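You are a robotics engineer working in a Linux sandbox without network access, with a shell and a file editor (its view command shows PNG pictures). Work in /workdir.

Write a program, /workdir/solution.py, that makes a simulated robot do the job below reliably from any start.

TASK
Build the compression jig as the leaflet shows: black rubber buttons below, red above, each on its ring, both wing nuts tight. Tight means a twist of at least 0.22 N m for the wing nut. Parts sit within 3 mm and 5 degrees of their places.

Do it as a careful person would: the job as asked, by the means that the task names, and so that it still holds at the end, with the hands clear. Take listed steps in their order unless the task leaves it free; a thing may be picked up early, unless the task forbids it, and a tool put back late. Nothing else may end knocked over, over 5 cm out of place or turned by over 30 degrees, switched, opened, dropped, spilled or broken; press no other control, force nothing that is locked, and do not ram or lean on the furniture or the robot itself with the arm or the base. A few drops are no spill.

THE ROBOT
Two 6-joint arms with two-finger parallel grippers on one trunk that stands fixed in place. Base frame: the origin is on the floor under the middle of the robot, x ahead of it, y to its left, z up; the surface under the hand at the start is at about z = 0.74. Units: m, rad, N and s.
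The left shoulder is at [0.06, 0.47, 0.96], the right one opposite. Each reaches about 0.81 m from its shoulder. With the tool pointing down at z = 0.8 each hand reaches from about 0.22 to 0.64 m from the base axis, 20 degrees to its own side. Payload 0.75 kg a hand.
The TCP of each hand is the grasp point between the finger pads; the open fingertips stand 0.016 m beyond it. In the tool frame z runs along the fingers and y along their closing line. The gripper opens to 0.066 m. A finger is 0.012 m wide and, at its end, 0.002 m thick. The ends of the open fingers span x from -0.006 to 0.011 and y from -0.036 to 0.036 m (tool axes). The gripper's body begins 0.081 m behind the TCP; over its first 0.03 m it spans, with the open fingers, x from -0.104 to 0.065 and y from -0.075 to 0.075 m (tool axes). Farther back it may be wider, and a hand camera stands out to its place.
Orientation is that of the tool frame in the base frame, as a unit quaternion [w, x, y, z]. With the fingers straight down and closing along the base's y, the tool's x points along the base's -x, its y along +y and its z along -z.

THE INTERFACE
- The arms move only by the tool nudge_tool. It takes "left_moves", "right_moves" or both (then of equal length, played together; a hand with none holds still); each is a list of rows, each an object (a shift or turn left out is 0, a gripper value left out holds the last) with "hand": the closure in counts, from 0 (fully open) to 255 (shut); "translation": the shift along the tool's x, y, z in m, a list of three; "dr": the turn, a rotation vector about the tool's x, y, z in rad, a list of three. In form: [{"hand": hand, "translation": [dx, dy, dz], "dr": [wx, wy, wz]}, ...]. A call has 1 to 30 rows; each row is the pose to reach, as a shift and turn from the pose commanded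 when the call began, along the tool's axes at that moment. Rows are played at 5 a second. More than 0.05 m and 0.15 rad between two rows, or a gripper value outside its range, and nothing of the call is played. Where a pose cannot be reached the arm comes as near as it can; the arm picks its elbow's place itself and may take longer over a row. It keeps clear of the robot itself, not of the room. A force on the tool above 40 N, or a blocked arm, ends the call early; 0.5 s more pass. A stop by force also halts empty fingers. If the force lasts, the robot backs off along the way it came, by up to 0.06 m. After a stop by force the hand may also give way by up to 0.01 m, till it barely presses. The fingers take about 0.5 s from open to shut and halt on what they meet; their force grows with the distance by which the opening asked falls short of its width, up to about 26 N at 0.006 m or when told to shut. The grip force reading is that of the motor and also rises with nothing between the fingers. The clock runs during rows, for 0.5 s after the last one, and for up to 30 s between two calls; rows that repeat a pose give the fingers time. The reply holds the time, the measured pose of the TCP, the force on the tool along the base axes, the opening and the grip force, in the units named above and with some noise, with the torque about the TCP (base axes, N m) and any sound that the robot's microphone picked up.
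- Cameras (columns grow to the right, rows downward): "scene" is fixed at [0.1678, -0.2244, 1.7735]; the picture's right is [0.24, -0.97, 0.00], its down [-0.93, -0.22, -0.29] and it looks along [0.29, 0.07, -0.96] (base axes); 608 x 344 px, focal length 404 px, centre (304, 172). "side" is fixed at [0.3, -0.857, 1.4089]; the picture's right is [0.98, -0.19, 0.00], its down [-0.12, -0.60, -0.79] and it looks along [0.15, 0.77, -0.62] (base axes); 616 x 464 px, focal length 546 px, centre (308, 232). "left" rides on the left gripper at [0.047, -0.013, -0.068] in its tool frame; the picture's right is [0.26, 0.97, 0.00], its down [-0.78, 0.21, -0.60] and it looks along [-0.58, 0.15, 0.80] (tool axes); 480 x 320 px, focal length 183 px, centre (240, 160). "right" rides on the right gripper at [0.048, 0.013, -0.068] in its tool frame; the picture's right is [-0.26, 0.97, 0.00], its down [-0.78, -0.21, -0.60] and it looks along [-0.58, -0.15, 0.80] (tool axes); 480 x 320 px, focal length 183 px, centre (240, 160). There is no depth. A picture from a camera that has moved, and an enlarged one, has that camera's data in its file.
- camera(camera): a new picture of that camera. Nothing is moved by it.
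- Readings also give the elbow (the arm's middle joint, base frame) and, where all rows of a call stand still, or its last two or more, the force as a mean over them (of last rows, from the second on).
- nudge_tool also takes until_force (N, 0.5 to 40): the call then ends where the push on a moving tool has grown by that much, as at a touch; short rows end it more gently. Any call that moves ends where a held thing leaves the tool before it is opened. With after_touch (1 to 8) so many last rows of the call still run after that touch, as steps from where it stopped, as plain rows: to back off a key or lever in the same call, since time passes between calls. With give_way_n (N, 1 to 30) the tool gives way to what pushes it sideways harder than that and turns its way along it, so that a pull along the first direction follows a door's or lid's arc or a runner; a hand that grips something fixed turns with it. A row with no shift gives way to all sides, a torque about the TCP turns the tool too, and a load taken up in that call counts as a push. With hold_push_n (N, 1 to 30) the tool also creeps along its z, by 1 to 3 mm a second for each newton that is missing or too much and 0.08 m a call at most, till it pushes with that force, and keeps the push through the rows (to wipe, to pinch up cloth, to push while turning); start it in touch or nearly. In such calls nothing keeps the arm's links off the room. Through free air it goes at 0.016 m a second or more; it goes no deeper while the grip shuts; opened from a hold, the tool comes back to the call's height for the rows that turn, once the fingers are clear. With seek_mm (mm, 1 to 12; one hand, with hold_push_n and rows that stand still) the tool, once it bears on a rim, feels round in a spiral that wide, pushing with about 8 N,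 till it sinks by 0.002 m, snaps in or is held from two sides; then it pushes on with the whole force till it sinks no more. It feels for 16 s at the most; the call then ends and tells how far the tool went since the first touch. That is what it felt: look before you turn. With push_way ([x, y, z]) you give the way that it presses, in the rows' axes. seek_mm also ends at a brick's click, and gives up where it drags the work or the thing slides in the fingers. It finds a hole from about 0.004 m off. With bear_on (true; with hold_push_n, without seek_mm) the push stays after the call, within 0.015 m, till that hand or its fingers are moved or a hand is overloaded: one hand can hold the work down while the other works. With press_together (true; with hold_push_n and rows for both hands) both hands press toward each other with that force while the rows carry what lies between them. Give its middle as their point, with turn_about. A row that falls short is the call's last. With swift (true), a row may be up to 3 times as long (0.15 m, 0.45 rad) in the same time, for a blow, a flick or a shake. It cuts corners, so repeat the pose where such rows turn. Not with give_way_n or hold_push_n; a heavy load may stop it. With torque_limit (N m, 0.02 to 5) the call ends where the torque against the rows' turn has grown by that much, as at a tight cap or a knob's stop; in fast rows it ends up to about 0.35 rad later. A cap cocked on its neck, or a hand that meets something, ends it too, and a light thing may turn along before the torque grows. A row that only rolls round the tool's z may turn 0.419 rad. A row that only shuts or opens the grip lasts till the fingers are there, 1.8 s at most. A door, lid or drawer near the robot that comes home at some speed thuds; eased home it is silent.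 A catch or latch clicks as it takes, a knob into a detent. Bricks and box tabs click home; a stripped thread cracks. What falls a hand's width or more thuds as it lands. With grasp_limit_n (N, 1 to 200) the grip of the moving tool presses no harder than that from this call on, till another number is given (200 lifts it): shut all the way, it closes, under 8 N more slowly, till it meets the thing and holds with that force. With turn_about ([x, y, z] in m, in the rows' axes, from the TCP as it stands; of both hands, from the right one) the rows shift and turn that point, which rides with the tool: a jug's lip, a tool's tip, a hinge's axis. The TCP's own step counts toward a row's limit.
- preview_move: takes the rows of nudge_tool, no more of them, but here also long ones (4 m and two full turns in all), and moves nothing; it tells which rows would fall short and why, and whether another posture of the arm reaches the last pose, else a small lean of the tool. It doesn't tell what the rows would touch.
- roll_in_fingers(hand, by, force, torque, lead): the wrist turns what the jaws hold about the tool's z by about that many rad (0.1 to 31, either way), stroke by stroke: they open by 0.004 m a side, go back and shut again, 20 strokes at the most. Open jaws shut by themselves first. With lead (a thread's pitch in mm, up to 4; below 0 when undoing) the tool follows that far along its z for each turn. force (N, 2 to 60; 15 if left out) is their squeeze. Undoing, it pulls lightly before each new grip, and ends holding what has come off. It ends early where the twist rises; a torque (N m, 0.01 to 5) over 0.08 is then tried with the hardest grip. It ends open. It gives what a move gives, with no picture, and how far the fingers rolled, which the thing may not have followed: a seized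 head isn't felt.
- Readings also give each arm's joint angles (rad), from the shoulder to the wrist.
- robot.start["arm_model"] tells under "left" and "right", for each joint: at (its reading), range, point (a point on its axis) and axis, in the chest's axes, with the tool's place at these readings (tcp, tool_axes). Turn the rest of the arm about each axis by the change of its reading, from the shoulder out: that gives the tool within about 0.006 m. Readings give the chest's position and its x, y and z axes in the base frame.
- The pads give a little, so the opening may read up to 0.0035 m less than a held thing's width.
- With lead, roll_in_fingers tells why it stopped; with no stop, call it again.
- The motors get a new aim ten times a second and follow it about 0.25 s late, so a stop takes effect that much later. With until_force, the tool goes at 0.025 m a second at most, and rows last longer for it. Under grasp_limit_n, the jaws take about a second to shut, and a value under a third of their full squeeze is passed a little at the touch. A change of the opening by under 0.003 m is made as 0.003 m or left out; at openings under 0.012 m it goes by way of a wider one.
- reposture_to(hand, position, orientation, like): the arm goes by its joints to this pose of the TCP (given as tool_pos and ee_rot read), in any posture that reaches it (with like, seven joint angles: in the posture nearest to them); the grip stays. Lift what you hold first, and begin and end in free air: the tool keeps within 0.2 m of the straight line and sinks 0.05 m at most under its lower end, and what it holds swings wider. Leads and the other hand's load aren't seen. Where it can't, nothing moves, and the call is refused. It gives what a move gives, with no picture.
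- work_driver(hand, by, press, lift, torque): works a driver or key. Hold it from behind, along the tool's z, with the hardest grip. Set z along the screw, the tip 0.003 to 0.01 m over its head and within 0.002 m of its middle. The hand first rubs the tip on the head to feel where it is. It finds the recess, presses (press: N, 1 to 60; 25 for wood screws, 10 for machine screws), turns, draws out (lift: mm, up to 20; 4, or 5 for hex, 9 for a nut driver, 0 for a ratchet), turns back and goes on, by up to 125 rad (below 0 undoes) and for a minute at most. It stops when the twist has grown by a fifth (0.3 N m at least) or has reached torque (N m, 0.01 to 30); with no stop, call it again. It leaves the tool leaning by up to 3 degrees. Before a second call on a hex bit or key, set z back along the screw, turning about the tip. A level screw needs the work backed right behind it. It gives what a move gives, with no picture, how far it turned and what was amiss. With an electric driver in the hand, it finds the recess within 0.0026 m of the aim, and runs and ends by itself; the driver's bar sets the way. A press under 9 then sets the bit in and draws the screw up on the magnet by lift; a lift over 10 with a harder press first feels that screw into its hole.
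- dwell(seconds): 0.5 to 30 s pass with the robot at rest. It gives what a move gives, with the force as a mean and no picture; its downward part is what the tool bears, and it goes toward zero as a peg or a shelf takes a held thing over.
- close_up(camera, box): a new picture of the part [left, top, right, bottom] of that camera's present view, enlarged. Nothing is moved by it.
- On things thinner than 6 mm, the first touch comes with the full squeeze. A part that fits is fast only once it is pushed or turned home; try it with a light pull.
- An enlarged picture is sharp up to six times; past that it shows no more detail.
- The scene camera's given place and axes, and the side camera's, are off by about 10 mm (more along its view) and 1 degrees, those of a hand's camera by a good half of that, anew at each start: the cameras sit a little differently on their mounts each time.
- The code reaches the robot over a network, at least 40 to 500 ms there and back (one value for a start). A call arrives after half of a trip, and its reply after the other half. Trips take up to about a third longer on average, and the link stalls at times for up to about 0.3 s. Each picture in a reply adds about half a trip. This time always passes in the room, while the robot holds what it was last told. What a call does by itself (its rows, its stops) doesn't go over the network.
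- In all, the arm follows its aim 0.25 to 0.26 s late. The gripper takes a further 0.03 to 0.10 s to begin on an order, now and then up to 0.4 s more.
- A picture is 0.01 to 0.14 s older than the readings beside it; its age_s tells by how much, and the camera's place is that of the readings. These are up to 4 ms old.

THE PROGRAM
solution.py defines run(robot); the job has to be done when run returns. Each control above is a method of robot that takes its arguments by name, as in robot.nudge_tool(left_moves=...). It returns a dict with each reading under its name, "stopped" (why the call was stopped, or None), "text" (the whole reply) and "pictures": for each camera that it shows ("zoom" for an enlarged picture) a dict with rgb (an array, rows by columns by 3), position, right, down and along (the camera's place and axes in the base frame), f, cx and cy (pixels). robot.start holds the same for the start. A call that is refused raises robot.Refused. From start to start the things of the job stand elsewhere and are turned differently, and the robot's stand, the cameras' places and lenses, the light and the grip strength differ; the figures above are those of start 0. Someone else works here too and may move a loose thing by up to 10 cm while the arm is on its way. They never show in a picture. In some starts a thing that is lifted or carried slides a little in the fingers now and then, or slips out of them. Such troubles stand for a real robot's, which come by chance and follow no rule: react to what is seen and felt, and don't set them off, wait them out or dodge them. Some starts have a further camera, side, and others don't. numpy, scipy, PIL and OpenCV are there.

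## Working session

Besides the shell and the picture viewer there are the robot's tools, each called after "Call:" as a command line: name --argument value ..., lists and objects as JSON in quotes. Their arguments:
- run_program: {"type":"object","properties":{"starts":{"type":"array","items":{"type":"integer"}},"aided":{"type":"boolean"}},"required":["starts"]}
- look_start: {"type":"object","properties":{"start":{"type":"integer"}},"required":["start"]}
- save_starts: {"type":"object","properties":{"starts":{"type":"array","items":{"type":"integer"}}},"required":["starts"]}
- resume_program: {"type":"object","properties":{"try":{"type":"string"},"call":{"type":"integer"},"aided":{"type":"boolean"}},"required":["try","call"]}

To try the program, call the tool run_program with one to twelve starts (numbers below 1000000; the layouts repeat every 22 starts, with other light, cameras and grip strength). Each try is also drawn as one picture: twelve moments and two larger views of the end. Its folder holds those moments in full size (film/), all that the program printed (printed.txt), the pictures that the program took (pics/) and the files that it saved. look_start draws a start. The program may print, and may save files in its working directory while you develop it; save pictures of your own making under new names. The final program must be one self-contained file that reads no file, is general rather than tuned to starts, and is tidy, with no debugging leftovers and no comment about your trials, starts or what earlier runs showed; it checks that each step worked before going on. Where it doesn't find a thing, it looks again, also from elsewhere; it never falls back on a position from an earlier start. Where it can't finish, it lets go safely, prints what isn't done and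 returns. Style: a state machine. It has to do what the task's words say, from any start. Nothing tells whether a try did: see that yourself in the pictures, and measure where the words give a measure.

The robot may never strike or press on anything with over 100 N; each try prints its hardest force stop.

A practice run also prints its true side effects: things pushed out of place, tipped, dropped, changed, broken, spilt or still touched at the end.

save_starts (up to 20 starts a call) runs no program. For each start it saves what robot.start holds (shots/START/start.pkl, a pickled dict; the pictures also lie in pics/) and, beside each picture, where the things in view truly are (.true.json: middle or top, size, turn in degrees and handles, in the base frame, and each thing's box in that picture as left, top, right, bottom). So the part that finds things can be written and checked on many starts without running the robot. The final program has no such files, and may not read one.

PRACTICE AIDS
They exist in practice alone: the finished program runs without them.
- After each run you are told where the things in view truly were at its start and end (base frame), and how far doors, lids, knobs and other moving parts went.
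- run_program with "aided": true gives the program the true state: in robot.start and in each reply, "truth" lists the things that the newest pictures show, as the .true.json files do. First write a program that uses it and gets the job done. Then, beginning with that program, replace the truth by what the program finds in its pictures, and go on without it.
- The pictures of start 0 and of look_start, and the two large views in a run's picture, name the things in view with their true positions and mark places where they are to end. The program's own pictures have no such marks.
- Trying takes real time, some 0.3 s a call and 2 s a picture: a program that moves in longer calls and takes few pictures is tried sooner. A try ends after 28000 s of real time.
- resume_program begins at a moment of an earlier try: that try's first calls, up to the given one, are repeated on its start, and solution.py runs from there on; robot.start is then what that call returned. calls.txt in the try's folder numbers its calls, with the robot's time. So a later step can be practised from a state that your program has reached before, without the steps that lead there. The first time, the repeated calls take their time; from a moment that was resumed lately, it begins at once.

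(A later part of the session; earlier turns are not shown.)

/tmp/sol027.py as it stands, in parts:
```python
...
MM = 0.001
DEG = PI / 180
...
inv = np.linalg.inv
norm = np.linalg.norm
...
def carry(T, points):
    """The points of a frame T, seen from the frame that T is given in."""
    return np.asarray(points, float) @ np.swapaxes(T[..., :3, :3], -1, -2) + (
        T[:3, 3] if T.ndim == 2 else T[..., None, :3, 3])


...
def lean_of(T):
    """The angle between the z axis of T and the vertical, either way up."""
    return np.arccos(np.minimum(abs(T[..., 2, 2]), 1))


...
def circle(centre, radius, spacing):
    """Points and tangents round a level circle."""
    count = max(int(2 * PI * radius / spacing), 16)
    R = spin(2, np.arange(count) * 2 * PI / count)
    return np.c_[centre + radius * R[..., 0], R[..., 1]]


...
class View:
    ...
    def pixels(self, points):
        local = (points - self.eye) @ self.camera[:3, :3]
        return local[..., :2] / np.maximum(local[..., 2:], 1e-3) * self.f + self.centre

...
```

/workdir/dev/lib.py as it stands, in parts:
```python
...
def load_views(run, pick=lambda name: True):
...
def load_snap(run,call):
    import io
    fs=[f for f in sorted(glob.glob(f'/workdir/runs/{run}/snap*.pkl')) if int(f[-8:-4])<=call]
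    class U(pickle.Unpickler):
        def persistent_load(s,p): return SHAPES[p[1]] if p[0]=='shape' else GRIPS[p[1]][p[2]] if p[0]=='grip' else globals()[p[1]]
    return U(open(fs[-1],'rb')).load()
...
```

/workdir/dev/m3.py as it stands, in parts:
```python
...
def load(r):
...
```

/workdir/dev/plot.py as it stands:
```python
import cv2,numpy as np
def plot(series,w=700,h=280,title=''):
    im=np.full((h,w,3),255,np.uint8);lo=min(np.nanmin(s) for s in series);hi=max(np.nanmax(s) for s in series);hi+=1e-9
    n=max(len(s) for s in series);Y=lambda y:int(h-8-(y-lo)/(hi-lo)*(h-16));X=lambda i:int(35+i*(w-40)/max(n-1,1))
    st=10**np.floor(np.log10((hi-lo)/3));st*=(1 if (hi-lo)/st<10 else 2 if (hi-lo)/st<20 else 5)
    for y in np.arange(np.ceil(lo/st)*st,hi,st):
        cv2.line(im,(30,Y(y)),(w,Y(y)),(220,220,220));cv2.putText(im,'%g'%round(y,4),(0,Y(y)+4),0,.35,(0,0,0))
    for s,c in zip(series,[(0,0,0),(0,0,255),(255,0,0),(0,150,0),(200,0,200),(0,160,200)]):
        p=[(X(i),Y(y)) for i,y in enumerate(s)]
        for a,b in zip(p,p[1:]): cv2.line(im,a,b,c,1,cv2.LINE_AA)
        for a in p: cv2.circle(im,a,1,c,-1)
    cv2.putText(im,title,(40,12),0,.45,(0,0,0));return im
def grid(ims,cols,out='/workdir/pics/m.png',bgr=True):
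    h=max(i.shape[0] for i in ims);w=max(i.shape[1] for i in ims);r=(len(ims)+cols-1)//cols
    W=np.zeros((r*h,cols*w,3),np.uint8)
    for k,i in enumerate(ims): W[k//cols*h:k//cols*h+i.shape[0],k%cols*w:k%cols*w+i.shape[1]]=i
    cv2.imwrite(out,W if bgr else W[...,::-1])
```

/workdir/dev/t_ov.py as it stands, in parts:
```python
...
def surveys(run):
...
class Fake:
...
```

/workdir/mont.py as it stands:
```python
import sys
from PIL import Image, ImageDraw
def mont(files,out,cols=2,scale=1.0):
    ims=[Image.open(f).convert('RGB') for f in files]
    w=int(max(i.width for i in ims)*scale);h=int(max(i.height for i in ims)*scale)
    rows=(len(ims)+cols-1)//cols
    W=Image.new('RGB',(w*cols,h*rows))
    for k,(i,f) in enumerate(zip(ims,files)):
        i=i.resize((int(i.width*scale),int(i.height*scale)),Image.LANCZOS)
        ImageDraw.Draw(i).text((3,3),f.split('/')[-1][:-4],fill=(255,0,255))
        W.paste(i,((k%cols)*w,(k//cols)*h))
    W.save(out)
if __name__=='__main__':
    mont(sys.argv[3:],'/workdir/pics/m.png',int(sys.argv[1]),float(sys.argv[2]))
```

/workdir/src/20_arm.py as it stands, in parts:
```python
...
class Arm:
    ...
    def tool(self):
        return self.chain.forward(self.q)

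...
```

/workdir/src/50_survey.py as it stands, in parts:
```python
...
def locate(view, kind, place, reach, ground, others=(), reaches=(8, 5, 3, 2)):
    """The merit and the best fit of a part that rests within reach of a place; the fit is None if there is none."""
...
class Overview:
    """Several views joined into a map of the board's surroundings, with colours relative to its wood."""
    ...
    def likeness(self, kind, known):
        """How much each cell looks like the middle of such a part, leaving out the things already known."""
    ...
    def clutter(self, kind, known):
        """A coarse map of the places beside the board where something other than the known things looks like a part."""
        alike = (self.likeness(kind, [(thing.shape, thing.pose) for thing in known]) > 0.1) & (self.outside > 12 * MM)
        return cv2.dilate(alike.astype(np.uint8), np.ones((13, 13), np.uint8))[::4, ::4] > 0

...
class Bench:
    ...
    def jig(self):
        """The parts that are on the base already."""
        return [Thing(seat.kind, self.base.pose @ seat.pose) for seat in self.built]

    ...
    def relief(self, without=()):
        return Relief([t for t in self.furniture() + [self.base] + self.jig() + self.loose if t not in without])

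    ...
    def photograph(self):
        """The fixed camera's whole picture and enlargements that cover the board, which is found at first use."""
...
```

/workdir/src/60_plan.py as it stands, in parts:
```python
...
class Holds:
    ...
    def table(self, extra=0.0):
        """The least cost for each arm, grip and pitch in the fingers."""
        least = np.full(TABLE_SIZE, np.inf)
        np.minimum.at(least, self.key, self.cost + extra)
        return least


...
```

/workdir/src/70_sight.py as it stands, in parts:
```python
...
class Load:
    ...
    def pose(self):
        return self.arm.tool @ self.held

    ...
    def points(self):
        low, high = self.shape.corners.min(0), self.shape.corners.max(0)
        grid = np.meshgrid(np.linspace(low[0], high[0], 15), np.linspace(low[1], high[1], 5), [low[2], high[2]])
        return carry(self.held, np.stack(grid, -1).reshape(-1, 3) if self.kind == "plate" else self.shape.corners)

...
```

```bash
cd /workdir && cat dev/t_ov.py; ls runs/028_start40/pics | head -50 | tr '\n' ' '; python - <<'E'
import json,glob,numpy as np
from PIL import Image
ims=[]
for run,p,rng in (('028_start40',[.551,.32,.75],(299,330)),('028_start41',[.602,-.188,.756],(538,560)),('028_start41',[.61,-.013,.752],(538,560)),('028_start37',[.66,-.065,.752],(602,612))):
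    best=[]
    for f in glob.glob(f'runs/{run}/pics/*_zoom.json'):
        n=int(f.split('/')[-1].split('_')[0])
        j=json.load(open(f))
        if j['position'][2]<1.5: continue
        d=np.array(p)-j['position']; u=j['cx']+j['f']*(d@j['right'])/(d@j['along']); v=j['cy']+j['f']*(d@j['down'])/(d@j['along'])
        im=Image.open(f[:-4]+'png')
        if 30<u<im.size[0]-30 and 30<v<im.size[1]-30: best.append((n,f,u,v))
    best.sort(); print(run,[b[0] for b in best])
    n,f,u,v=best[-1] if run!='028_start37' else best[0]
    Image.open(f[:-4]+'png').convert('RGB').crop((int(u-100),int(v-100),int(u+100),int(v+100))).resize((300,300)).save(f'pics/c{len(ims)}.png'); ims.append(1)
E
python mont.py 4 1 pics/c0.png pics/c1.png pics/c2.png pics/c3.png
```

```text
exec(open('/workdir/dev/lib.py').read())
def surveys(run):
    D=f'/workdir/runs/{run}/pics/'; fs=sorted(glob.glob(D+'*.json'),key=lambda f:int(os.path.basename(f).split('_')[0]))
    def pic(f):
        j=json.load(open(f)); j['rgb']=np.array(Image.open(f[:-4]+'png').convert('RGB')); return j
    out=[]
    for i,f in enumerate(fs):
        if f.endswith('_scene.json') and not os.path.basename(f).startswith('000'):
            z=[g for g in fs[i+1:i+7] if 'zoom' in g]
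            if len(z)==6: out.append(dict(wide=pic(f),tiles=[pic(g) for g in z]))
    return out
class Fake:
    def __init__(s,D): s.D=D; s.k=0
    def camera(s,camera): s.k=0; return dict(pictures=dict(scene=s.D['wide']))
    def close_up(s,camera,box): s.k+=1; return dict(pictures=dict(zoom=s.D['tiles'][s.k-1]))
if __name__=='__main__':
    run=sys.argv[1]; S=surveys(run); b=load_snap(run,int(sys.argv[3])).bench; b.robot=Fake(S[int(sys.argv[2])])
    views=b.photograph(); b.survey(None); print([(t.kind,(t.place*1e3).round()) for t in b.loose+b.fixtures])
    ims=[draw(v,[(t.shape,t.pose) for t in b.fixtures[1:]+b.loose],s=1) for v in views[1:]]
    Image.fromarray(np.vstack([np.hstack(ims[3:][::-1]),np.hstack(ims[:3][::-1])])).save('pics/m.png')
000_left.json 000_left.png 000_right.json 000_right.png 000_scene.json 000_scene.png 000_side.json 000_side.png 001_left.json 001_left.png 002_right.json 002_right.png 009_scene.json 009_scene.png 010_zoom.json 010_zoom.png 011_zoom.json 011_zoom.png 012_zoom.json 012_zoom.png 013_zoom.json 013_zoom.png 014_zoom.json 014_zoom.png 015_zoom.json 015_zoom.png 020_zoom.json 020_zoom.png 022_zoom.json 022_zoom.png 025_zoom.json 025_zoom.png 026_zoom.json 026_zoom.png 029_zoom.json 029_zoom.png 031_zoom.json 031_zoom.png 034_zoom.json 034_zoom.png 036_zoom.json 036_zoom.png 039_zoom.json 039_zoom.png 046_zoom.json 046_zoom.png 048_zoom.json 048_zoom.png 050_zoom.json 050_zoom.png 028_start40 [12, 15, 346, 349, 358, 361, 372, 375, 384, 387, 396, 399, 408, 411, 420, 423, 432, 435, 444, 447, 456, 459]
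028_start41 [13, 14, 357, 358, 545, 546, 593, 594, 605, 606, 617, 618, 639, 640, 651, 652, 665, 666, 677, 678, 689, 690]
028_start41 [14, 15, 358, 359, 546, 547, 594, 595, 606, 607, 618, 619, 640, 641, 652, 653, 666, 667, 678, 679, 690, 691]
028_start37 [14, 15, 159, 160, 543, 544, 555, 556, 648, 649, 660, 661, 672, 673, 693, 694, 711, 712, 723, 724, 737, 738]
```

View /workdir/pics/m.png

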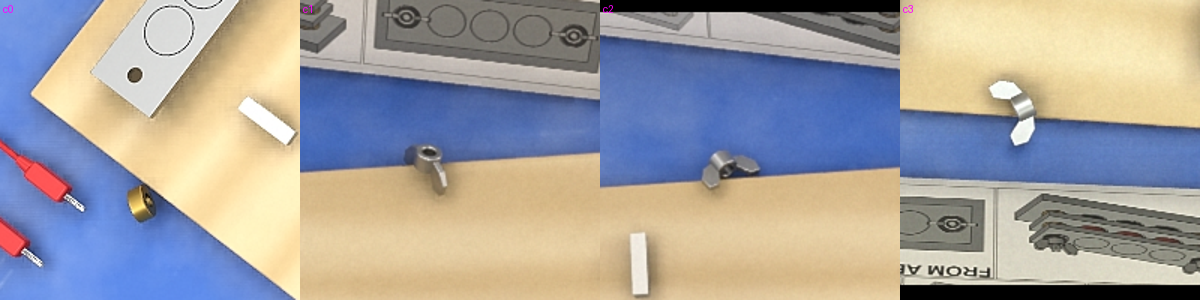

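```bash
cd /workdir && grep -n "nut" runs/028_start37/trace.txt | cut -c1-170 | sed -n 1,40p | grep -v "seated\|held\|screw" | head -24; cat > /tmp/t.py <<'E'
exec(open('/workdir/dev/t_ov.py').read().split("if __name__")[0])
run='028_start40'; S=surveys(run); b=load_snap(run,311).bench; b.robot=Fake(S[1])
views=b.photograph(); ov=Overview(views,b.board.pose)
known=b.jig()+[t for t in b.loose if t.kind=='red']
L=ov.likeness('spacer',[(t.shape,t.pose) for t in known])
d=norm(ov.points[...,:2]-[.556,.328],axis=-1)
cell=np.unravel_index((L*(d<.02)).argmax(),L.shape); print(L[cell],ov.points[cell],ov.outside[cell],b.clutter['spacer'][cell[0]//4,cell[1]//4],ov.table[cell])
L2=L.copy()
for _ in range(8):
    c=np.unravel_index(L2.argmax(),L.shape); print(L2[c].round(2),ov.points[c],b.clutter['spacer'][c[0]//4,c[1]//4]); cv2.circle(L2,(int(c[1]),int(c[0])),20,0,-1)
v=ov.views[ov.source[cell]]
m,f=locate(v,'spacer',ov.points[cell],7*MM,b.relief(without=b.loose),[],reaches=(3,2,2)); print(m,f.trust,f.pose[:3,3],lean_of(f.pose)/DEG)
x,y=cell; Image.fromarray((np.hstack([ov.masks['spacer'][x-30:x+30,y-30:y+30],L[x-30:x+30,y-30:y+30].clip(0,1)])*255).astype(np.uint8)).resize((480,240)).save('pics/m.png')
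E
python /tmp/t.py
```

```text
2:  13 #13    survey 16 [('red', [646.0, -350.0, 752.0], 39), ('nut', [637.0, -88.0, 760.0], 90), ('nut', [462.0, -405.0, 760.0], 89)] base [ 515.6 -203.8    2. ]
67: 238 #134    survey 15 [('red', [665.0, -325.0, 753.0], 41), ('nut', [484.0, -380.0, 760.0], 84), ('nut', [667.0, -64.0, 757.0], 88)] base [376.4 -62.1 -32.3]
335: 792 #496    survey 3 [('washer', [415.0, -105.0, 807.0], 1), ('nut', [484.0, -380.0, 760.0], 84), ('nut', [667.0, -64.0, 757.0], 87)] base [374.7 -61.1 -31.9]
342: 814 #508    survey 3 [('washer', [415.0, -105.0, 807.0], 1), ('nut', [485.0, -380.0, 760.0], 84), ('nut', [667.0, -64.0, 757.0], 89)] base [374.7 -61.1 -31.9]
362: 867 #540 CHOOSE nut
364: 872 #542    loose nut trust0.80 [ 484.4 -378.5  762. ] err[2.4 0.5 2. ] tilt89/90
365: 872 #542    take nut right grip 3 lean30 q [ 0.4  0.8  1.5 -0.5  1.2 -0.8]
374: 900 #560    loose nut trust0.82 [ 383.6 -404.8  763. ] err[3.6 0.2 1. ] tilt1/0
375: 900 #560    take nut right grip 0 lean0 q [ 0.2  0.4  2.2 -0.   0.6 -0.7]
390: 939 #586 CHOOSE nut
392: 945 #588    loose nut trust0.67 [691.9 -51.6 744.8] notruth
393: 945 #588 !! SETBACK no way is found to pick up the nut
396: 956 #598    survey 1 [('nut', [667.0, -64.0, 757.0], 89)] base [374.4 -61.1 -31.9]
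397: 956 #598 CHOOSE nut
399: 971 #600    loose nut trust0.62 [680.6 -62.8 753.8] notruth
400: 971 #600 !! SETBACK no way is found to pick up the nut
403: 983 #610    survey 1 [('nut', [668.0, -64.0, 757.0], 90)] base [374.5 -61.  -31.8]
404: 983 #610 CHOOSE nut
406: 998 #612    loose nut trust0.61 [664.8 -65.  758.8] notruth
407: 998 #612 !! SETBACK no way is found to pick up the nut
410:1010 #622    survey 1 [('nut', [669.0, -47.0, 760.0], 88)] base [374.5 -61.  -31.8]
411:1010 #622 CHOOSE nut
413:1024 #624    loose nut trust0.77 [660.  -68.  763.6] notruth
414:1028 #626    loose nut trust0.81 [664.1 -63.2 756.4] notruth
0.54258674 [0.55 0.33 0.76] 0.007999999999999952 False True
0.89 [0.39 0.32 0.76] False
0.88 [0.33 0.27 0.76] False
0.73 [0.29 0.25 0.76] True
0.7 [ 0.62 -0.49  0.76] True
0.67 [0.63 0.49 0.76] True
0.67 [0.61 0.44 0.76] True
0.62 [0.33 0.25 0.76] False
0.58 [ 0.62 -0.27  0.76] False
0.7912181362299823 0.7912181362299823 [0.55 0.33 0.75] 88.13821599676172
```

```bash
cd /workdir && python mont.py 3 0.75 runs/028_start37/s0588_loose_nut.jpg runs/028_start37/s0600_loose_nut.jpg runs/028_start37/s0612_loose_nut.jpg runs/028_start37/s0624_loose_nut.jpg runs/028_start37/s0626_loose_nut.jpg runs/028_start41/s0527_loose_nut.jpg; sed -n '/^class View/,$p' src/30_view.py
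```

```text
class View:
    """A picture, the pose of its camera and the things (shape, pose) that may hide others in it."""

    def __init__(self, picture, camera, blockers=()):
        self.rgb, self.camera, self.blockers = picture["rgb"], camera, list(blockers)
        self.f, self.centre = picture["f"], np.array([picture["cx"], picture["cy"]]) - 0.5
        self.size = np.array(self.rgb.shape[1::-1])
        self.log = cv2.GaussianBlur(np.log(self.rgb.astype(np.float32) + 25), (0, 0), 0.7)
        self.maps = {}

    @property
    def eye(self):
        return self.camera[:3, 3]

    def pixels(self, points):
        local = (points - self.eye) @ self.camera[:3, :3]
        return local[..., :2] / np.maximum(local[..., 2:], 1e-3) * self.f + self.centre

    def ray(self, pixel):
        return self.camera[:3, :3] @ np.r_[(pixel - self.centre) / self.f, 1]

    def pixel_size(self, point):
        return max((point - self.eye) @ self.camera[:3, 2], 0.03) / self.f

    def hit(self, pixel, level):
        """Where the ray through a pixel meets a level plane."""
        ray = self.ray(pixel)
        return self.eye + ray * (level - self.eye[2]) / ray[2]

    def inside(self, pixels, border=3):
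        return ((pixels > border) & (pixels < self.size - 1 - border)).all(-1)

    def hidden(self, points, others=()):
        hidden = np.zeros(len(points), bool)
        for shape, T in self.blockers + list(others):
            back = inv(T)
            hidden |= shape.hides(carry(back, self.eye), carry(back, points))
        return hidden

    def outline(self, shape, T, others=(), gap=5):
        """The visible edges of a shape: points on it, their pixels, normals and dark-line flags."""
        spacing = max(gap * self.pixel_size(T[:3, 3]), shape.radius / 40)
        rows = shape.outline(carry(inv(T), self.eye), spacing)
        points = carry(T, rows[:, :3])
        pixels = self.pixels(points)
        along = unit(self.pixels(points + 1e-4 * rows[:, 3:6] @ T[:3, :3].T) - pixels)
        keep = self.inside(pixels) & ~self.hidden(points, others)
        return rows[keep, :3], pixels[keep], (along[:, ::-1] * [1, -1])[keep], rows[keep, 6] > 0

    def share_seen(self, shape, T, others):
        """The share of a shape's outline that is in the picture and not hidden."""
        points = carry(T, shape.outline(carry(inv(T), self.eye), shape.radius / 5)[:, :3])
        return np.mean(self.inside(self.pixels(points), 15) & ~self.hidden(points, others))

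    def nearest_edges(self, pixels, normals, dark, reach):
        """For each pixel the offset along its normal to the best edge nearby, and whether there is one."""
        offsets = np.arange(-2 * np.ceil(reach) - 4, 2 * np.ceil(reach) + 5) / 2
        strip = sample(self.log, pixels[:, None] + normals[:, None] * offsets[:, None])
        grey = strip.mean(-1)
        line = 2 * np.maximum(np.minimum(grey[:, 8:], grey[:, :-8]) - grey[:, 4:-4], 0)
        strength = np.where(dark[:, None], line, norm(strip[:, 6:-2] - strip[:, 2:-6], axis=-1))
        offsets = offsets[4:-4]
        peaks = np.zeros_like(strength)
        middle = strength[:, 1:-1]
        peaks[:, 1:-1] = middle * (middle >= strength[:, 2:]) * (middle >= strength[:, :-2])
        best = (np.sqrt(peaks) * np.exp(-0.5 * (offsets / (0.8 * reach)) ** 2)).argmax(1)
        top = peaks[np.arange(len(best)), best]
        weights = np.maximum(strength - 0.6 * top[:, None], 0) * (abs(offsets - offsets[best, None]) < 1.6)
        return (weights * offsets).sum(1) / (weights.sum(1) + 1e-9), top > 0.05

    def edge_maps(self, shrink):
        """How much like an edge each place looks, for eight directions of the normal."""
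        if shrink not in self.maps:
            small = cv2.GaussianBlur(self.log, (0, 0), 0.4 * shrink)[::shrink, ::shrink]
            dy, dx = np.gradient(small, axis=(0, 1))
            maps = np.array([norm(dx * np.cos(a) + dy * np.sin(a), axis=-1) for a in np.arange(8) * PI / 8])
            maps = np.maximum(maps - 1.2 * np.roll(maps, 4, 0), 0).astype(np.float32)
            self.maps[shrink] = np.array([cv2.GaussianBlur(m / (m + 0.06), (0, 0), 0.7) for m in maps])
        return self.maps[shrink]

    def search(self, shape, guesses, reach, others=(), level=True, shrink=None):
        """Slides each guessed pose over the picture by up to reach (m); returns (score, pose), best first."""
        size = self.pixel_size(guesses[0][:3, 3])
        shrink = shrink or int(np.clip(shape.radius / size / 22, 1, 4))
        span = int(min(reach / size, 400) / shrink) + 1
        maps = np.pad(self.edge_maps(shrink), ((0, 0), (span, span + 1), (span, span + 1)), constant_values=0.08)
        found = []
        for T in guesses:
            _, pixels, normals, _ = self.outline(shape, T, others, gap=2 * shrink + 1)
            if len(pixels) < 12:
                continue
            bins = np.round(np.arctan2(normals[:, 1], normals[:, 0]) / PI * 8).astype(int) % 8
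            votes = sum(maps[k, v:v + 2 * span + 1, u:u + 2 * span + 1]
                        for k, (u, v) in zip(bins, np.round(pixels / shrink).astype(int)))
            v, u = np.unravel_index(votes.argmax(), votes.shape)
            to_thing = T[:3, 3] - self.eye
            ray = self.ray(self.pixels(T[:3, 3]) + shrink * (np.array([u, v]) - span))
            way = UP if level else self.camera[:3, 2]
            if (to_thing @ way) * (ray @ way) > 0:
                found.append((votes.max() / (len(pixels) + 15),
                              shifted(T, ray * (to_thing @ way) / (ray @ way) - to_thing)))
        return sorted(found, key=lambda entry: -entry[0])


class Fit:
    """The pose at which a shape's edges lie best on the edges in some views.

    sights holds (view, shape, other things); spread says how far (m, rad) the pose may stray from anchor.
    """

    def __init__(self, sights, start, spread, anchor=None, reaches=(8, 5, 3, 2)):
        anchor = start if anchor is None else anchor
        self.task = sights, spread, anchor
        prior = np.diag(1 / np.asarray(spread, float) ** 2)
        self.pose, self.support, self.count, self.information = start, 0.0, 0, np.zeros((6, 6))
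        for reach in reaches:
            matches = [m for m in (self.match(*sight, reach) for sight in sights) if m]
            if not matches:
                return
            found = np.concatenate([m[4] for m in matches])
            for _ in range(3):
                miss, J = map(np.concatenate, zip(*[self.misses(*m[:4]) for m in matches]))
                weights = found / (1 + (miss / (0.22 * reach)) ** 2) * min(1, 40 * len(matches) / len(miss)) / 0.16
                self.information = J.T @ (J * weights[:, None])
                pull = J.T @ (weights * miss) + prior @ difference(self.pose, anchor)
                self.pose = twisted(self.pose, -np.linalg.solve(self.information + prior, pull))
            self.count = len(miss)
            tolerance = max(1.2, 0.25 * MM / sights[0][0].pixel_size(self.pose[:3, 3]))
            self.support = float(np.mean(found * np.clip(1.5 - 0.75 * abs(miss) / tolerance, 0, 1)))

    @property
    def trust(self):
        """The share of the shape's edges that were found, marked down where few of them are in view."""
        return self.support * self.count / (self.count + 6)

    @property
    def evidence(self):
        """For weighing poses against each other: one that hides its edges gains nothing by it."""
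        return self.count * (self.support - 0.4)

    def shaken(self):
        """This fit, or a better one close by: a fit may lock on the wrong one of two close edges."""
        sights, spread, anchor = self.task
        size, best = sights[0][1].radius, self
        jolts = np.diag(np.minimum([1.5 * MM] * 3 + [3 * MM / size] * 3, spread))[[0, 1, 3, 4, 5]]
        for _ in range(2):
            if 0.3 < best.trust < 0.8:
                starts = [twisted(best.pose, jolt) for jolt in np.vstack([np.zeros(6), jolts, -jolts])]
                best = max([best] + [Fit(sights, T, spread, anchor, (6, 4, 3, 2)) for T in starts],
                           key=lambda fit: fit.evidence)
        return best

    def match(self, view, shape, others, reach):
        points, pixels, normals, dark = view.outline(shape, self.pose, others)
        if len(points) < 8:
            return None
        offsets, found = view.nearest_edges(pixels, normals, dark, reach)
        return view, points, pixels + normals * offsets[:, None], normals, found

    def misses(self, view, points, targets, normals):
        arms = points @ self.pose[:3, :3].T
        local = (arms + self.pose[:3, 3] - view.eye) @ view.camera[:3, :3]
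        flat = local[:, :2] / local[:, 2:]
        slope = np.c_[normals, -(normals * flat).sum(1)] * view.f / local[:, 2:] @ view.camera[:3, :3].T
        return ((flat * view.f + view.centre - targets) * normals).sum(1), np.c_[slope, np.cross(arms, slope)]
```

View /workdir/pics/m.png

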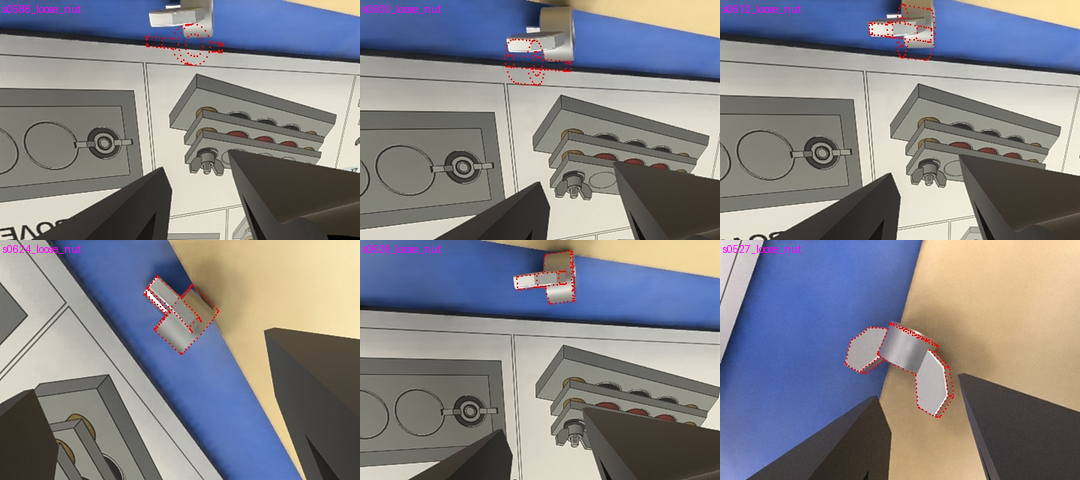

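```bash
cd /workdir && sed -n '/^class Shape/,/^class View/p' src/30_view.py | head -40; cat dev/trace.py | cut -c1-220; sed -n '/    def travel/,/    def grip/p' src/20_arm.py
```

```text
class Shape:
    """Solids, with circles drawn on them (centre, radius, whether a dark line) and loose lines."""

    def __init__(self, solids, circles=(), lines=()):
        self.solids, self.circles, self.lines = solids, circles, lines
        self.corners = np.vstack([s.corners for s in solids] + [np.array(line) for line in lines])
        self.radius = norm(self.corners, axis=1).max()

    def hides(self, eye, points):
        hidden = np.zeros(len(points), bool)
        for solid in self.solids:
            hidden |= solid.hides(eye, points)
        return hidden

    def outline(self, eye, spacing):
        """Rows of point, tangent and dark-line flag for all the edges that the eye can see."""
        found = [(s.edges(eye, spacing), 0) for s in self.solids]
        found += [(straight(a, b, spacing), 0) for a, b in self.lines]
        found += [(circle(np.array(c) * MM, r * MM, spacing), dark) for c, r, dark in self.circles]
        rows = np.vstack([np.c_[edge, np.full(len(edge), dark)] for edge, dark in found])
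        return rows[~self.hides(eye, rows[:, :3])]


def finger_shapes(width):
    """The fingers at this opening: the edges that the hand camera sees, and solids that hide things."""
    lines, solids = [], []
    for mirror in (np.array([1, 1, 1]), np.array([1, -1, 1])):
        y = width / MM / 2 + 0.44
        near, far = np.array([-1.6, y, 15.05]), np.array([8.4, y, 15.05])
        outer = far + [0, 1.6, 0]
        chain = [near + 50 * np.array([-.363, .101, -1]), near, far, outer, outer + 34 * np.array([.191, .462, -1])]
        lines += [(a * mirror * MM, b * mirror * MM) for a, b in zip(chain, chain[1:])]
        tip = np.array([[-2.3, y - 0.8, 15.6], [9.1, y - 0.8, 15.6], [9.1, y + 2.4, 15.6], [-2.3, y + 2.4, 15.6]])
        root = np.array([[-25, y + 5, -45], [21, y + 5, -45], [21, y + 31, -45], [-25, y + 31, -45]])
        solids.append(Block(tip * mirror, root * mirror))
    return Shape([], lines=lines), Shape(solids)


# ---------------------------------------------------------------- pictures



# ================= dev trace =================
import pickle, time, traceback
np.set_printoptions(precision=1, suppress=True, linewidth=200)
KIND = dict(brass='spacer', thick='washer', red='red', black='black', wing='nut', pressure='plate', compression='base')
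G = dict(t=0.0, calls=0, truth=[], n=0, builder=None)
class Tap:
    def __init__(s, r): s.r = r; s.Refused = r.Refused; s.start = r.start
    def __getattr__(s, name):
        f = getattr(s.r, name)
        def g(**k):
            out = f(**k); G['calls'] += 1; G['t'] = out.get('time', G['t'])
            for h in ('left', 'right'):
                if h + '_moves' in k or k.get('hand') == h:
                    r = lambda n, m=1, d=2: (np.array(out[h + '_' + n]) * m).round(d).tolist()
                    print(G['calls'], '%.1f' % G['t'], h[0], len(k.get(h + '_moves', [])), 'p', r('tool_pos', 1e3, 1), 'F', r('wrist_force'), 'T', r('wrist_torque'), 'w', r('grip_width', 1e3), 'q', r('joint angles', 1, 3
            if out.get('pictures'): G['truth'] = out.get('truth') or []
            if out.get('stopped'): say('  STOP', name, out['stopped'])
            if 'sound' in out.get('text', '').lower() or 'thud' in out.get('text', ''): say('  SOUND', [l for l in out['text'].split('\n') if 'ound' in l or 'thud' in l])
            if 'short' in out.get('text', ''): say('  SHORT', [l[:200] for l in out['text'].split('\n') if 'short' in l])
            return out
        return g
LOG, FULL = open('trace.txt', 'a'), open('full.txt', 'a')
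def say(*a): print('%4.0f #%d' % (G['t'], G['calls']), *a, file=LOG, flush=True)
def err(kind, T):
    c = [t for t in G['truth'] if KIND.get(t['name'].split()[0]) == kind]
    if not c: return ''
    t = min(c, key=lambda t: norm(T[:3, 3] - t['centre'])); e = (T[:3, 3] - t['centre']) * 1e3
    if kind == 'base': return 'err%s yaw%.1f' % (e[:2], wrap(yaw_of(T) / DEG - t['yaw'], 90))
    return 'err%s tilt%.0f/%.0f' % (e, lean_of(T) / DEG, min(t['tilt'], 180 - t['tilt'])) if norm(e) < 40 else 'notruth'
def shot(name, v, items, others=()):
    im = v.rgb.copy(); G['n'] += 1
    for (shape, T), c in zip(items, [(255, 0, 0), (0, 200, 0), (0, 0, 255)] * 9):
        for u in v.outline(shape, T, others, gap=6)[1]: im[int(u[1] + .5):int(u[1] + 2.5), int(u[0] + .5):int(u[0] + 2.5)] = c
    cv2.imwrite('s%04d_%s.jpg' % (G['calls'], name), im[..., ::-1])
    VIEWS.append((G['calls'], name, v.camera, v.f, v.centre, [(T) for _, T in items], G['truth'], [(name_of(s), T) for s, T in others], v.blockers[0][1], LAST['width'], LAST.get('base')))
VIEWS = []
def name_of(shape): return ([k for k, s in SHAPES.items() if s is shape] + ['x'])[0]
def wrapf(owner, name, after=None, before=None):
    f = owner[name] if isinstance(owner, dict) else getattr(owner, name)
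    def g(*a, **k):
        if before: before(*a, **k)
        out = f(*a, **k)
        if after: after(out, *a, **k)
        return out
    g.__name__ = name
    owner.__setitem__(name, g) if isinstance(owner, dict) else setattr(owner, name, g)
LAST = {}
def _look(v, arm, *a, **k): LAST['width'] = arm.width; LAST['view'] = v; LAST['fits'] = []
wrapf(Arm, 'look', _look)
def _fit(out, self, sights, *a, **k):
    self.others = sights[0][2]
    if sights[0][1] is not SHAPES['stud']: LAST.setdefault('fits', []).append(self)
wrapf(Fit, '__init__', _fit)
def best(T=None):
    F = [f for f in LAST['fits'] if T is None or np.allclose(f.pose[:3, :3], T[:3, :3])] or LAST['fits']
    return max(F, key=lambda f: f.trust) if F else None
def seen(tag, kind, T=None, extra=''):
    f = best(T)
    if f is None: say('  ', tag, kind, 'NO FIT'); shot(tag + '_' + kind, LAST['view'], []); return
    shot(tag + '_' + kind, LAST['view'], [(SHAPES[kind], f.pose)], f.others)
    say('  ', tag, kind, 'trust%.2f' % f.trust, extra or '%s %s' % (f.pose[:3, 3] * 1e3, err(kind, f.pose)))
def guarded(owner, name, report):
    f = getattr(owner, name)
    def g(*a, **k):
        try: out = f(*a, **k)
        except Setback: report(None, *a, **k); raise
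        report(out, *a, **k); return out
    setattr(owner, name, g)
guarded(Builder, 'sight_base', lambda o, b, arm, *a: seen('base', 'base', o) or o is None or LAST.__setitem__('base', o))
guarded(Builder, 'sight_loose', lambda o, b, arm, t: seen('loose', t.kind, t.pose))
guarded(Builder, 'sight_seated', lambda o, b, arm, base, s: seen('seated', s.kind, None, o and 'off%s %s' % ((carry(inv(base), o.place) - s.place) * 1e3, err(s.kind, o.pose))))
guarded(Builder, 'sight_nut', lambda o, b, arm, base, s: seen('nut', 'nut', None, o is not None and 'foot %.1f inbase%s yaw%.0f %s' % (s.corners[:, 2].min() * 1e3, carry(inv(base), o[:3, 3]) * 1e3, yaw_of(s.pose) / DEG, 
guarded(Builder, 'sight_stack', lambda o, b, arm, base, s: seen('stack', 'plate', None, o is not None and 'turn %.1f %s' % (wrap(yaw_of(o) - yaw_of(base)) / DEG, err('base', o))))
def _roll(o, arm, a):
    if arm.width > .03: return
    tz = arm.reading('wrist_torque')[2]; x = ''
    if tz > .3 and OPTS.get('watch', 1):
        b = G['builder']; seat = min(b.slack_nuts(), key=lambda s: norm(carry(b.bench.base.pose, s.place) - arm.tool[:3, 3])); v = arm.look(carry(b.bench.base.pose, seat.place), .06); B = LAST['base']
        fb = best_fit(v, SHAPES['base'], [B @ pose(seat.place * [1, 0, 0], spin(2, -k * 4 * DEG)) @ pose(-seat.place * [1, 0, 0]) for k in range(8)], .004, [.003] * 3 + [.01, .01, .1], b.obstructions(arm, arm.tool))
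        shot('roll', v, [(SHAPES['base'], fb.pose)]); x = 'base yaw %.1f (%.2f) true %s' % (wrap(yaw_of(fb.pose) - yaw_of(B)) / DEG, fb.trust, [(t['name'][:4], t['yaw']) for t in G['truth'] if t['name'][:4] in ('wing', '
    say('     roll %.0f' % (a / DEG), 'Tz', tz, 'q6 %.0f lag %.3f' % (arm.q[5] / DEG, arm.aim[5] - arm.read[5]), 'w%.1f' % (arm.width * 1e3), x)
wrapf(Arm, 'roll', _roll)
def _held(o, l, *a):
    if o is None: return say('   held: width', l.arm.width * 1e3)
    seen('held', l.kind, None, 'H%s pitch%.0f w%.1f %s%s' % (l.held[:3, 3] * 1e3, l.grip.angle(l.held) / DEG, l.arm.width * 1e3, err(l.kind, l.pose),
         ' inbase%s' % (carry(inv(LAST['base']), carry(l.arm.tool, l.foot)) * 1e3) if 'base' in LAST and norm(l.pose[:3, 3] - LAST['base'][:3, 3]) < .12 else ''))
guarded(Load, 'sight', _held)
wrapf(Calibration, 'add_view', lambda o, c, arm: seen('cal', 'base', None, '%s off%s mount%s res%.1f %s' % (arm.side, arm.offsets * 1e3, difference(arm.mount, NOMINAL_MOUNT[arm.side])[:3] * 1e3, abs(c.misses(c.solution)[
def _take(b, arm, grip, tool, t): say('   take', t.kind, arm.side, 'grip', GRIPS[t.kind].index(grip), 'lean%.0f' % (np.arcsin(tool[2, 0]) / DEG), 'q', arm.chain.inverse(tool)); LAST['tool'] = tool
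wrapf(Builder, 'take', before=_take)
def _shut(o, arm, f):
    if f < 12 or 8 < arm.width * 1e3 < 13: v = arm.look(FINGERTIP, 28 * MM, pose()); shot('shut_nut', v, [])
wrapf(Arm, 'shut', _shut)
wrapf(Arm, 'shut', lambda o, arm, f: say('   shut w%.1f' % (o * 1e3), 'miss', arm.miss(LAST['tool'], FINGERTIP)[:3] * 1e3 if 'tool' in LAST else ''))
def _settle(o, arm, goal, point=FINGERTIP, **k): say('   settled', arm.miss(goal, point) * [1e3, 1e3, 1e3, 57, 57, 57])
wrapf(Arm, 'settle', _settle)
_follow = Arm.follow
MOVES = []
def _fol(arm, waypoints, **k):
    start, aim0, st = arm.read.copy(), arm.aim.copy(), arm.slack.state.copy(); out = _follow(arm, waypoints, **k)
    MOVES.append(dict(call=G['calls'], side=arm.side, start=start, aim0=aim0, goal=np.array(waypoints)[-1] - arm.offsets, read=arm.read.copy(), aim=arm.aim.copy(), k=k, slack=st, payload=arm.payload, known=arm.aim_known,
    return out
Arm.follow = _fol
def _end(b):
    t = b.robot.camera(camera='scene').get('truth') or []; B = [x for x in t if x['name'].startswith('compression')]
    if B:
        T = inv(pose(B[0]['centre'][:2] + [BASE_TOP], spin(2, B[0]['yaw'] * DEG)))
        say('   FINAL', ' '.join('%s%s' % (x['name'][:3], (carry(T, np.array(x['centre'])) * 1e3).round().astype(int).tolist()) for x in t if x is not B[0]).replace(', ', ','))
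def _survey(o, b, *a):
    say('   survey', len(b.loose), [(t.kind, (t.place * 1e3).round().tolist(), e) for t in b.loose for e in [round(lean_of(t.pose) / DEG)] if e > 5 or t.place[2] < .755 or len(b.loose) < 6], 'base', state_of(b.base.pose)
wrapf(Bench, 'survey', _survey)
def snapshot(b):
    keep = [(o, o.robot) for o in [b, b.bench] + b.arms]
    for o, _ in keep: o.robot = None
    try:
        import io
        class P(pickle.Pickler):
            def persistent_id(s, o):
                if isinstance(o, Shape) and name_of(o) != 'x': return ('shape', name_of(o))
                if isinstance(o, Grip):
                    for k, gs in GRIPS.items():
                        if o in gs: return ('grip', k, gs.index(o))
                if isinstance(o, type) and o.__name__ in globals() and globals()[o.__name__] is o and o.__module__ == Builder.__module__: return ('class', o.__name__)
        f = io.BytesIO(); route = b.route; b.route = None; wides = [a.wide for a in b.arms]; replies = [a.reply for a in b.arms]
        for a in b.arms: a.wide = {k: (v if k != 'rgb' else np.broadcast_to(np.uint8(0), (320, 480, 0))) for k, v in a.wide.items()}; a.reply = {k: v for k, v in a.reply.items() if k != 'pictures'}
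        P(f).dump(b); b.route = route
        for a, w, r in zip(b.arms, wides, replies): a.wide, a.reply = w, r
        open('snap%04d.pkl' % G['calls'], 'wb').write(f.getvalue())
    except Exception as e: say('nosnap', repr(e))
    for o, r in keep: o.robot = r
def restore(data):
    import io
    class U(pickle.Unpickler):
        def persistent_load(s, p): return SHAPES[p[1]] if p[0] == 'shape' else GRIPS[p[1]][p[2]] if p[0] == 'grip' else globals()[p[1]]
    return U(io.BytesIO(data)).load()
def _state(name):
    def before(b):
        say(name.upper(), *([b.bench.open_seats()[0].kind] if name == 'choose' and b.bench.open_seats() else []))
        if name == 'choose': snapshot(b)
        if name == 'drag': say('   ', b.pull[0].side, 'shift', b.pull[3] * 1e3, 'from', state_of(b.bench.base.pose) * [1e3, 1e3, 57.3]); LAST['tool'] = b.pull[1]
        if name in ('seat', 'set_down'): say('    lean%.0f' % (np.arcsin(b.planned[2, 0]) / DEG), 'q', b.load.arm.chain.inverse(b.planned))
        if name == 'recover' and b.setbacks > OPTS.get('setbacks', 99): raise KeyboardInterrupt
        if name == 'choose' and len(b.bench.built) >= OPTS.get('built', 99): raise KeyboardInterrupt
    wrapf(Builder, name, before=before)
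for _n in 'survey calibrate choose drag fetch set_down seat inspect screw search recover finish give_up'.split(): _state(_n)
_init = Setback.__init__
Setback.__init__ = lambda s, m: (_init(s, m), say('!! SETBACK', m))[0]
OPTS = {}
_open = Bench.open_seats
Bench.open_seats = lambda s: [x for x in _open(s) if x.kind in getattr(s, 'only', [x.kind])]
Bench.missing = lambda s, kind: sum(x.kind == kind for x in _open(s))
def run(robot):
    tap = Tap(robot); t0 = time.process_time()
    try:
        if 'snap' in OPTS:
            import base64, zlib
            b = restore(zlib.decompress(base64.b64decode(OPTS['snap']))); G['calls'] = OPTS['call']
            for o in [b, b.bench] + b.arms: o.robot = tap
            b.bench.__dict__.setdefault('clutter', {})
            for a in b.arms: a.wide['rgb'] = np.zeros((320, 480, 3), np.uint8)
            b.survey = lambda first=[1]: (b.__dict__.pop('survey'), b.choose)[1]
        else:
            b = Builder(tap); mode = OPTS.get('modes', {}).get(int(round(robot.start['left_tool_pos'][0] * 1e3)), OPTS.get('mode'))
            if mode == 'tips': b.choose = lambda: tips_choose(b)
            elif mode: b.bench.only = mode.split()
        G['builder'] = b; b.run()
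    except KeyboardInterrupt: say('STOPPED BY OPTS')
    except Exception: say(traceback.format_exc()); print('CRASH')
    try: _end(G['builder'])
    except Exception: say(traceback.format_exc())
    say('END cpu %.0f' % (time.process_time() - t0)); pickle.dump(VIEWS, open('views.pkl', 'wb')); pickle.dump(MOVES, open('moves.pkl', 'wb'))
    def travel(self, goal, relief, cloud, margin, **options):
        """Goes along a line in joint space, raised so that a cloud of points on the hand clears the relief."""
        if not self.aim_known:
            self.repose(self.q)
        end = self.chain.inverse(goal)
        line = np.linspace(self.q, end, int(abs(end - self.q).max() / 0.03) + 3)
        tools = self.chain.forward(line)
        points = carry(tools, cloud)
        clear = relief.clearance(points, coarse=True)
        near_ends = [max(clear[k], 4 * MM) + norm(points - points[k], axis=-1).max(1) / 3 for k in (0, -1)]
        lift = np.maximum(np.minimum(margin, np.minimum(*near_ends)) - clear, 0)
        way = np.r_[0, np.cumsum(norm(np.diff(points, axis=0), axis=-1).max(1))]
        lift = (lift - np.maximum(abs(way - way[:, None]) - 25 * MM, 0)).max(1)
        lift = np.minimum(np.maximum.accumulate(lift), np.maximum.accumulate(lift[::-1])[::-1])
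        raised = line + wrap(self.chain.inverse(shifted(tools, lift[:, None] * UP)) - line)
        self.go(self.limited(np.vstack([raised, end])), **options)

    def repose(self, q):
        """Goes to the joints q by the robot's own move, after which the aim is known exactly."""
        aim = self.aim_for(q - self.offsets)
        T = self.chain.forward(aim)
        x, y, z, w = Rotation.from_matrix(T[:3, :3]).as_quat().tolist()
        self.take(self.robot.reposture_to(hand=self.side, position=T[:3, 3].tolist(), orientation=[w, x, y, z],
                                          like=np.insert(aim, 2, 0).tolist()))
        self.aim, self.aim_known = aim, not self.reply["stopped"]

    def miss(self, goal, point, q=None):
        """How far a point of the tool is from where the goal puts it, and the turn that is left."""
        tool = self.chain.forward(self.q if q is None else q)
        return difference(tool @ pose(point), goal @ pose(point))

    def nudge(self, goal, point, joints, **options):
        """A small move with few joints: the sticky ones stay, at the price of a little lean."""
        weights = np.array([1, 1, 0.3, 0.004, 0.004, 0.07])
        q, chosen = self.q.copy(), np.eye(6)[joints]
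        for _ in range(2):
            miss, J = jacobian(lambda x: self.miss(goal, point, q + x @ chosen) * weights, np.zeros(len(joints)))
            q -= np.linalg.solve(J.T @ J + 1e-7 * np.eye(len(joints)), J.T @ miss) @ chosen
        self.go([self.limited(q)], **options)

    def settle(self, goal, point=FINGERTIP, within=0.5 * MM, height=1.5 * MM, tries=6, **options):
        """Brings a point of the tool to where the goal puts it; the wrist does the last bit."""
        for _ in range(tries):
            miss = self.miss(goal, point)
            if norm(miss[:2]) > 3 * MM or norm(miss[3:5]) > 1.5 * DEG:
                self.move(goal, **options)
            elif abs(miss[2]) > height:
                self.nudge(goal, point, SHORT_REACH, **options)
            elif norm(miss[:2]) > within or abs(miss[5]) > within / 0.1:
                self.nudge(shifted(goal, UP * miss[2]), point, WRIST, **options)
            else:
                break

    def roll(self, angle):
        """Turns the hand clockwise, seen from behind, with the last joint alone."""
        angles = np.linspace(0, self.chain.sign * angle, int(abs(angle) / 0.33) + 2)[1:]
        stopped = self.play(self.aim + np.outer(angles, np.eye(6)[5]), swift=True)
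        if stopped:
            raise Setback(f"the {self.side} hand was stopped: {stopped}")

    def grip(self, opening, rows=3, **options):
```

```bash
cd /workdir && cat > /tmp/t.py <<'E'
exec(open('/workdir/dev/lib.py').read())
for r in load_views('028_start37',lambda n:n=='loose_nut'):
    p=np.array([.667,-.064,.76]); print(r.call,'tool',r.tool[:3,3]*1e3,'z',r.tool[:3,2],'x',r.tool[:3,0],'nut in tool',carry(inv(r.tool),p)*1e3,'px',r.view.pixels(p),r.view.size,r.view.f,r.view.centre)
E
python /tmp/t.py; sed -n '/    def look/,/^$/p' src/20_arm.py; grep -n "def zoom_box" -A12 src/*.py
```

```text
542 tool [ 492.29 -358.35  810.24] z [ 0.04 -0.57 -0.82] x [ 0.07 -0.82  0.57] nut in tool [-257.93 -196.98 -119.87] px [-212.22 1286.31] [480 320] 535.6 [201.5 286.8]
560 tool [ 382.72 -403.28  815.46] z [ 0. -0. -1.] x [-0.87 -0.5  -0.  ] nut in tool [-415.25  152.83   56.66] px [614.82 684.59] [480 320] 496.3 [247.6 319.5]
588 tool [656.62 -75.45 829.81] z [ 0.66  0.4  -0.64] x [-0.55 -0.33 -0.77] nut in tool [44.43  4.41 55.84] px [243.31  38.22] [480 320] 331.5 [274.8 289.3]
600 tool [649.58 -70.34 827.99] z [ 0.64  0.42 -0.64] x [-0.54 -0.34 -0.77] nut in tool [40.49 -4.78 57.48] px [244.17  68.95] [480 320] 360.0 [304.4 314.3]
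612 tool [654.37 -72.23 828.18] z [ 0.65  0.41 -0.64] x [-0.54 -0.35 -0.76] nut in tool [42.44  0.22 55.45] px [243.88  52.73] [480 320] 343.1 [288.3 299.5]
624 tool [ 617.49 -101.7   856.38] z [ 0.35  0.18 -0.92] x [-0.17 -0.95 -0.26] nut in tool [-19.67  -7.34 112.79] px [215.54 101.91] [480 320] 821.0 [232.8 354.6]
626 tool [653.08 -79.91 839.47] z [ 0.58  0.29 -0.76] x [-0.68 -0.34 -0.65] nut in tool [36.58  8.   73.21] px [247.04  70.52] [480 320] 373.8 [258.9 326.3]
645 tool [652.09 -77.55 815.76] z [ 0.39  0.66 -0.64] x [-0.33 -0.55 -0.77] nut in tool [30.23 -5.99 50.65] px [276.03 116.22] [480 320] 368.3 [332.1 321.5]
663 tool [ 626.62 -118.31  846.69] z [ 0.35  0.19 -0.92] x [-0.16 -0.95 -0.26] nut in tool [-35.8    1.46 103.99] px [283.08 190.54] [480 320] 813.4 [243.9 368.4]
675 tool [ 626.46 -119.46  847.54] z [ 0.35  0.19 -0.92] x [-0.17 -0.95 -0.26] nut in tool [-36.7    2.69 105.02] px [284.78 190.89] [480 320] 813.4 [239.5 368.4]
677 tool [658.12 -78.76 808.13] z [ 0.45  0.53 -0.71] x [-0.47 -0.54 -0.7 ] nut in tool [21.56  2.59 46.28] px [284.49 161.8 ] [480 320] 414.4 [305.2 361.8]
689 tool [362.82 265.93 808.46] z [-0.18 -0.04 -0.98] x [-0.95 -0.27  0.19] nut in tool [-208.45 -400.31    5.33] px [-1236.9    577.42] [480 320] 504.9 [309.8 300.2]
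    def look(self, point, radius, tool=None):
        """A picture from the hand camera, enlarged round a ball, in the frame where the tool has this pose."""
        tool = self.tool if tool is None else tool
        box = zoom_box(self.wide, carry(inv(tool @ self.mount), point), radius)
        picture = self.robot.close_up(camera=self.side, box=box)["pictures"]["zoom"]
        return View(picture, tool @ self.mount, [(finger_shapes(self.width)[1], tool)])
src/30_view.py:114:def zoom_box(wide, centre, radius):
src/30_view.py-115-    """The part of a camera's whole picture that holds a ball, given in the camera's frame."""
src/30_view.py-116-    rows, columns = wide["rgb"].shape[:2]
src/30_view.py-117-    depth = max(centre[2], 0.02)
src/30_view.py-118-    u, v = wide["f"] * centre[:2] / depth + [wide["cx"], wide["cy"]]
src/30_view.py-119-    half = np.clip(wide["f"] * radius * norm(centre) / depth ** 2, rows / 11, rows / 2)
src/30_view.py-120-    wide_half = half * columns / rows
src/30_view.py-121-    u, v = np.clip(u, wide_half, columns - wide_half), np.clip(v, half, rows - half)
src/30_view.py-122-    return [int(u - wide_half), int(v - half), int(u + wide_half), int(v + half)]
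src/30_view.py-123-
src/30_view.py-124-
src/30_view.py-125-def sample(image, pixels):
src/30_view.py-126-    flat = pixels.astype(np.float32).reshape(len(pixels), -1, 2)
```

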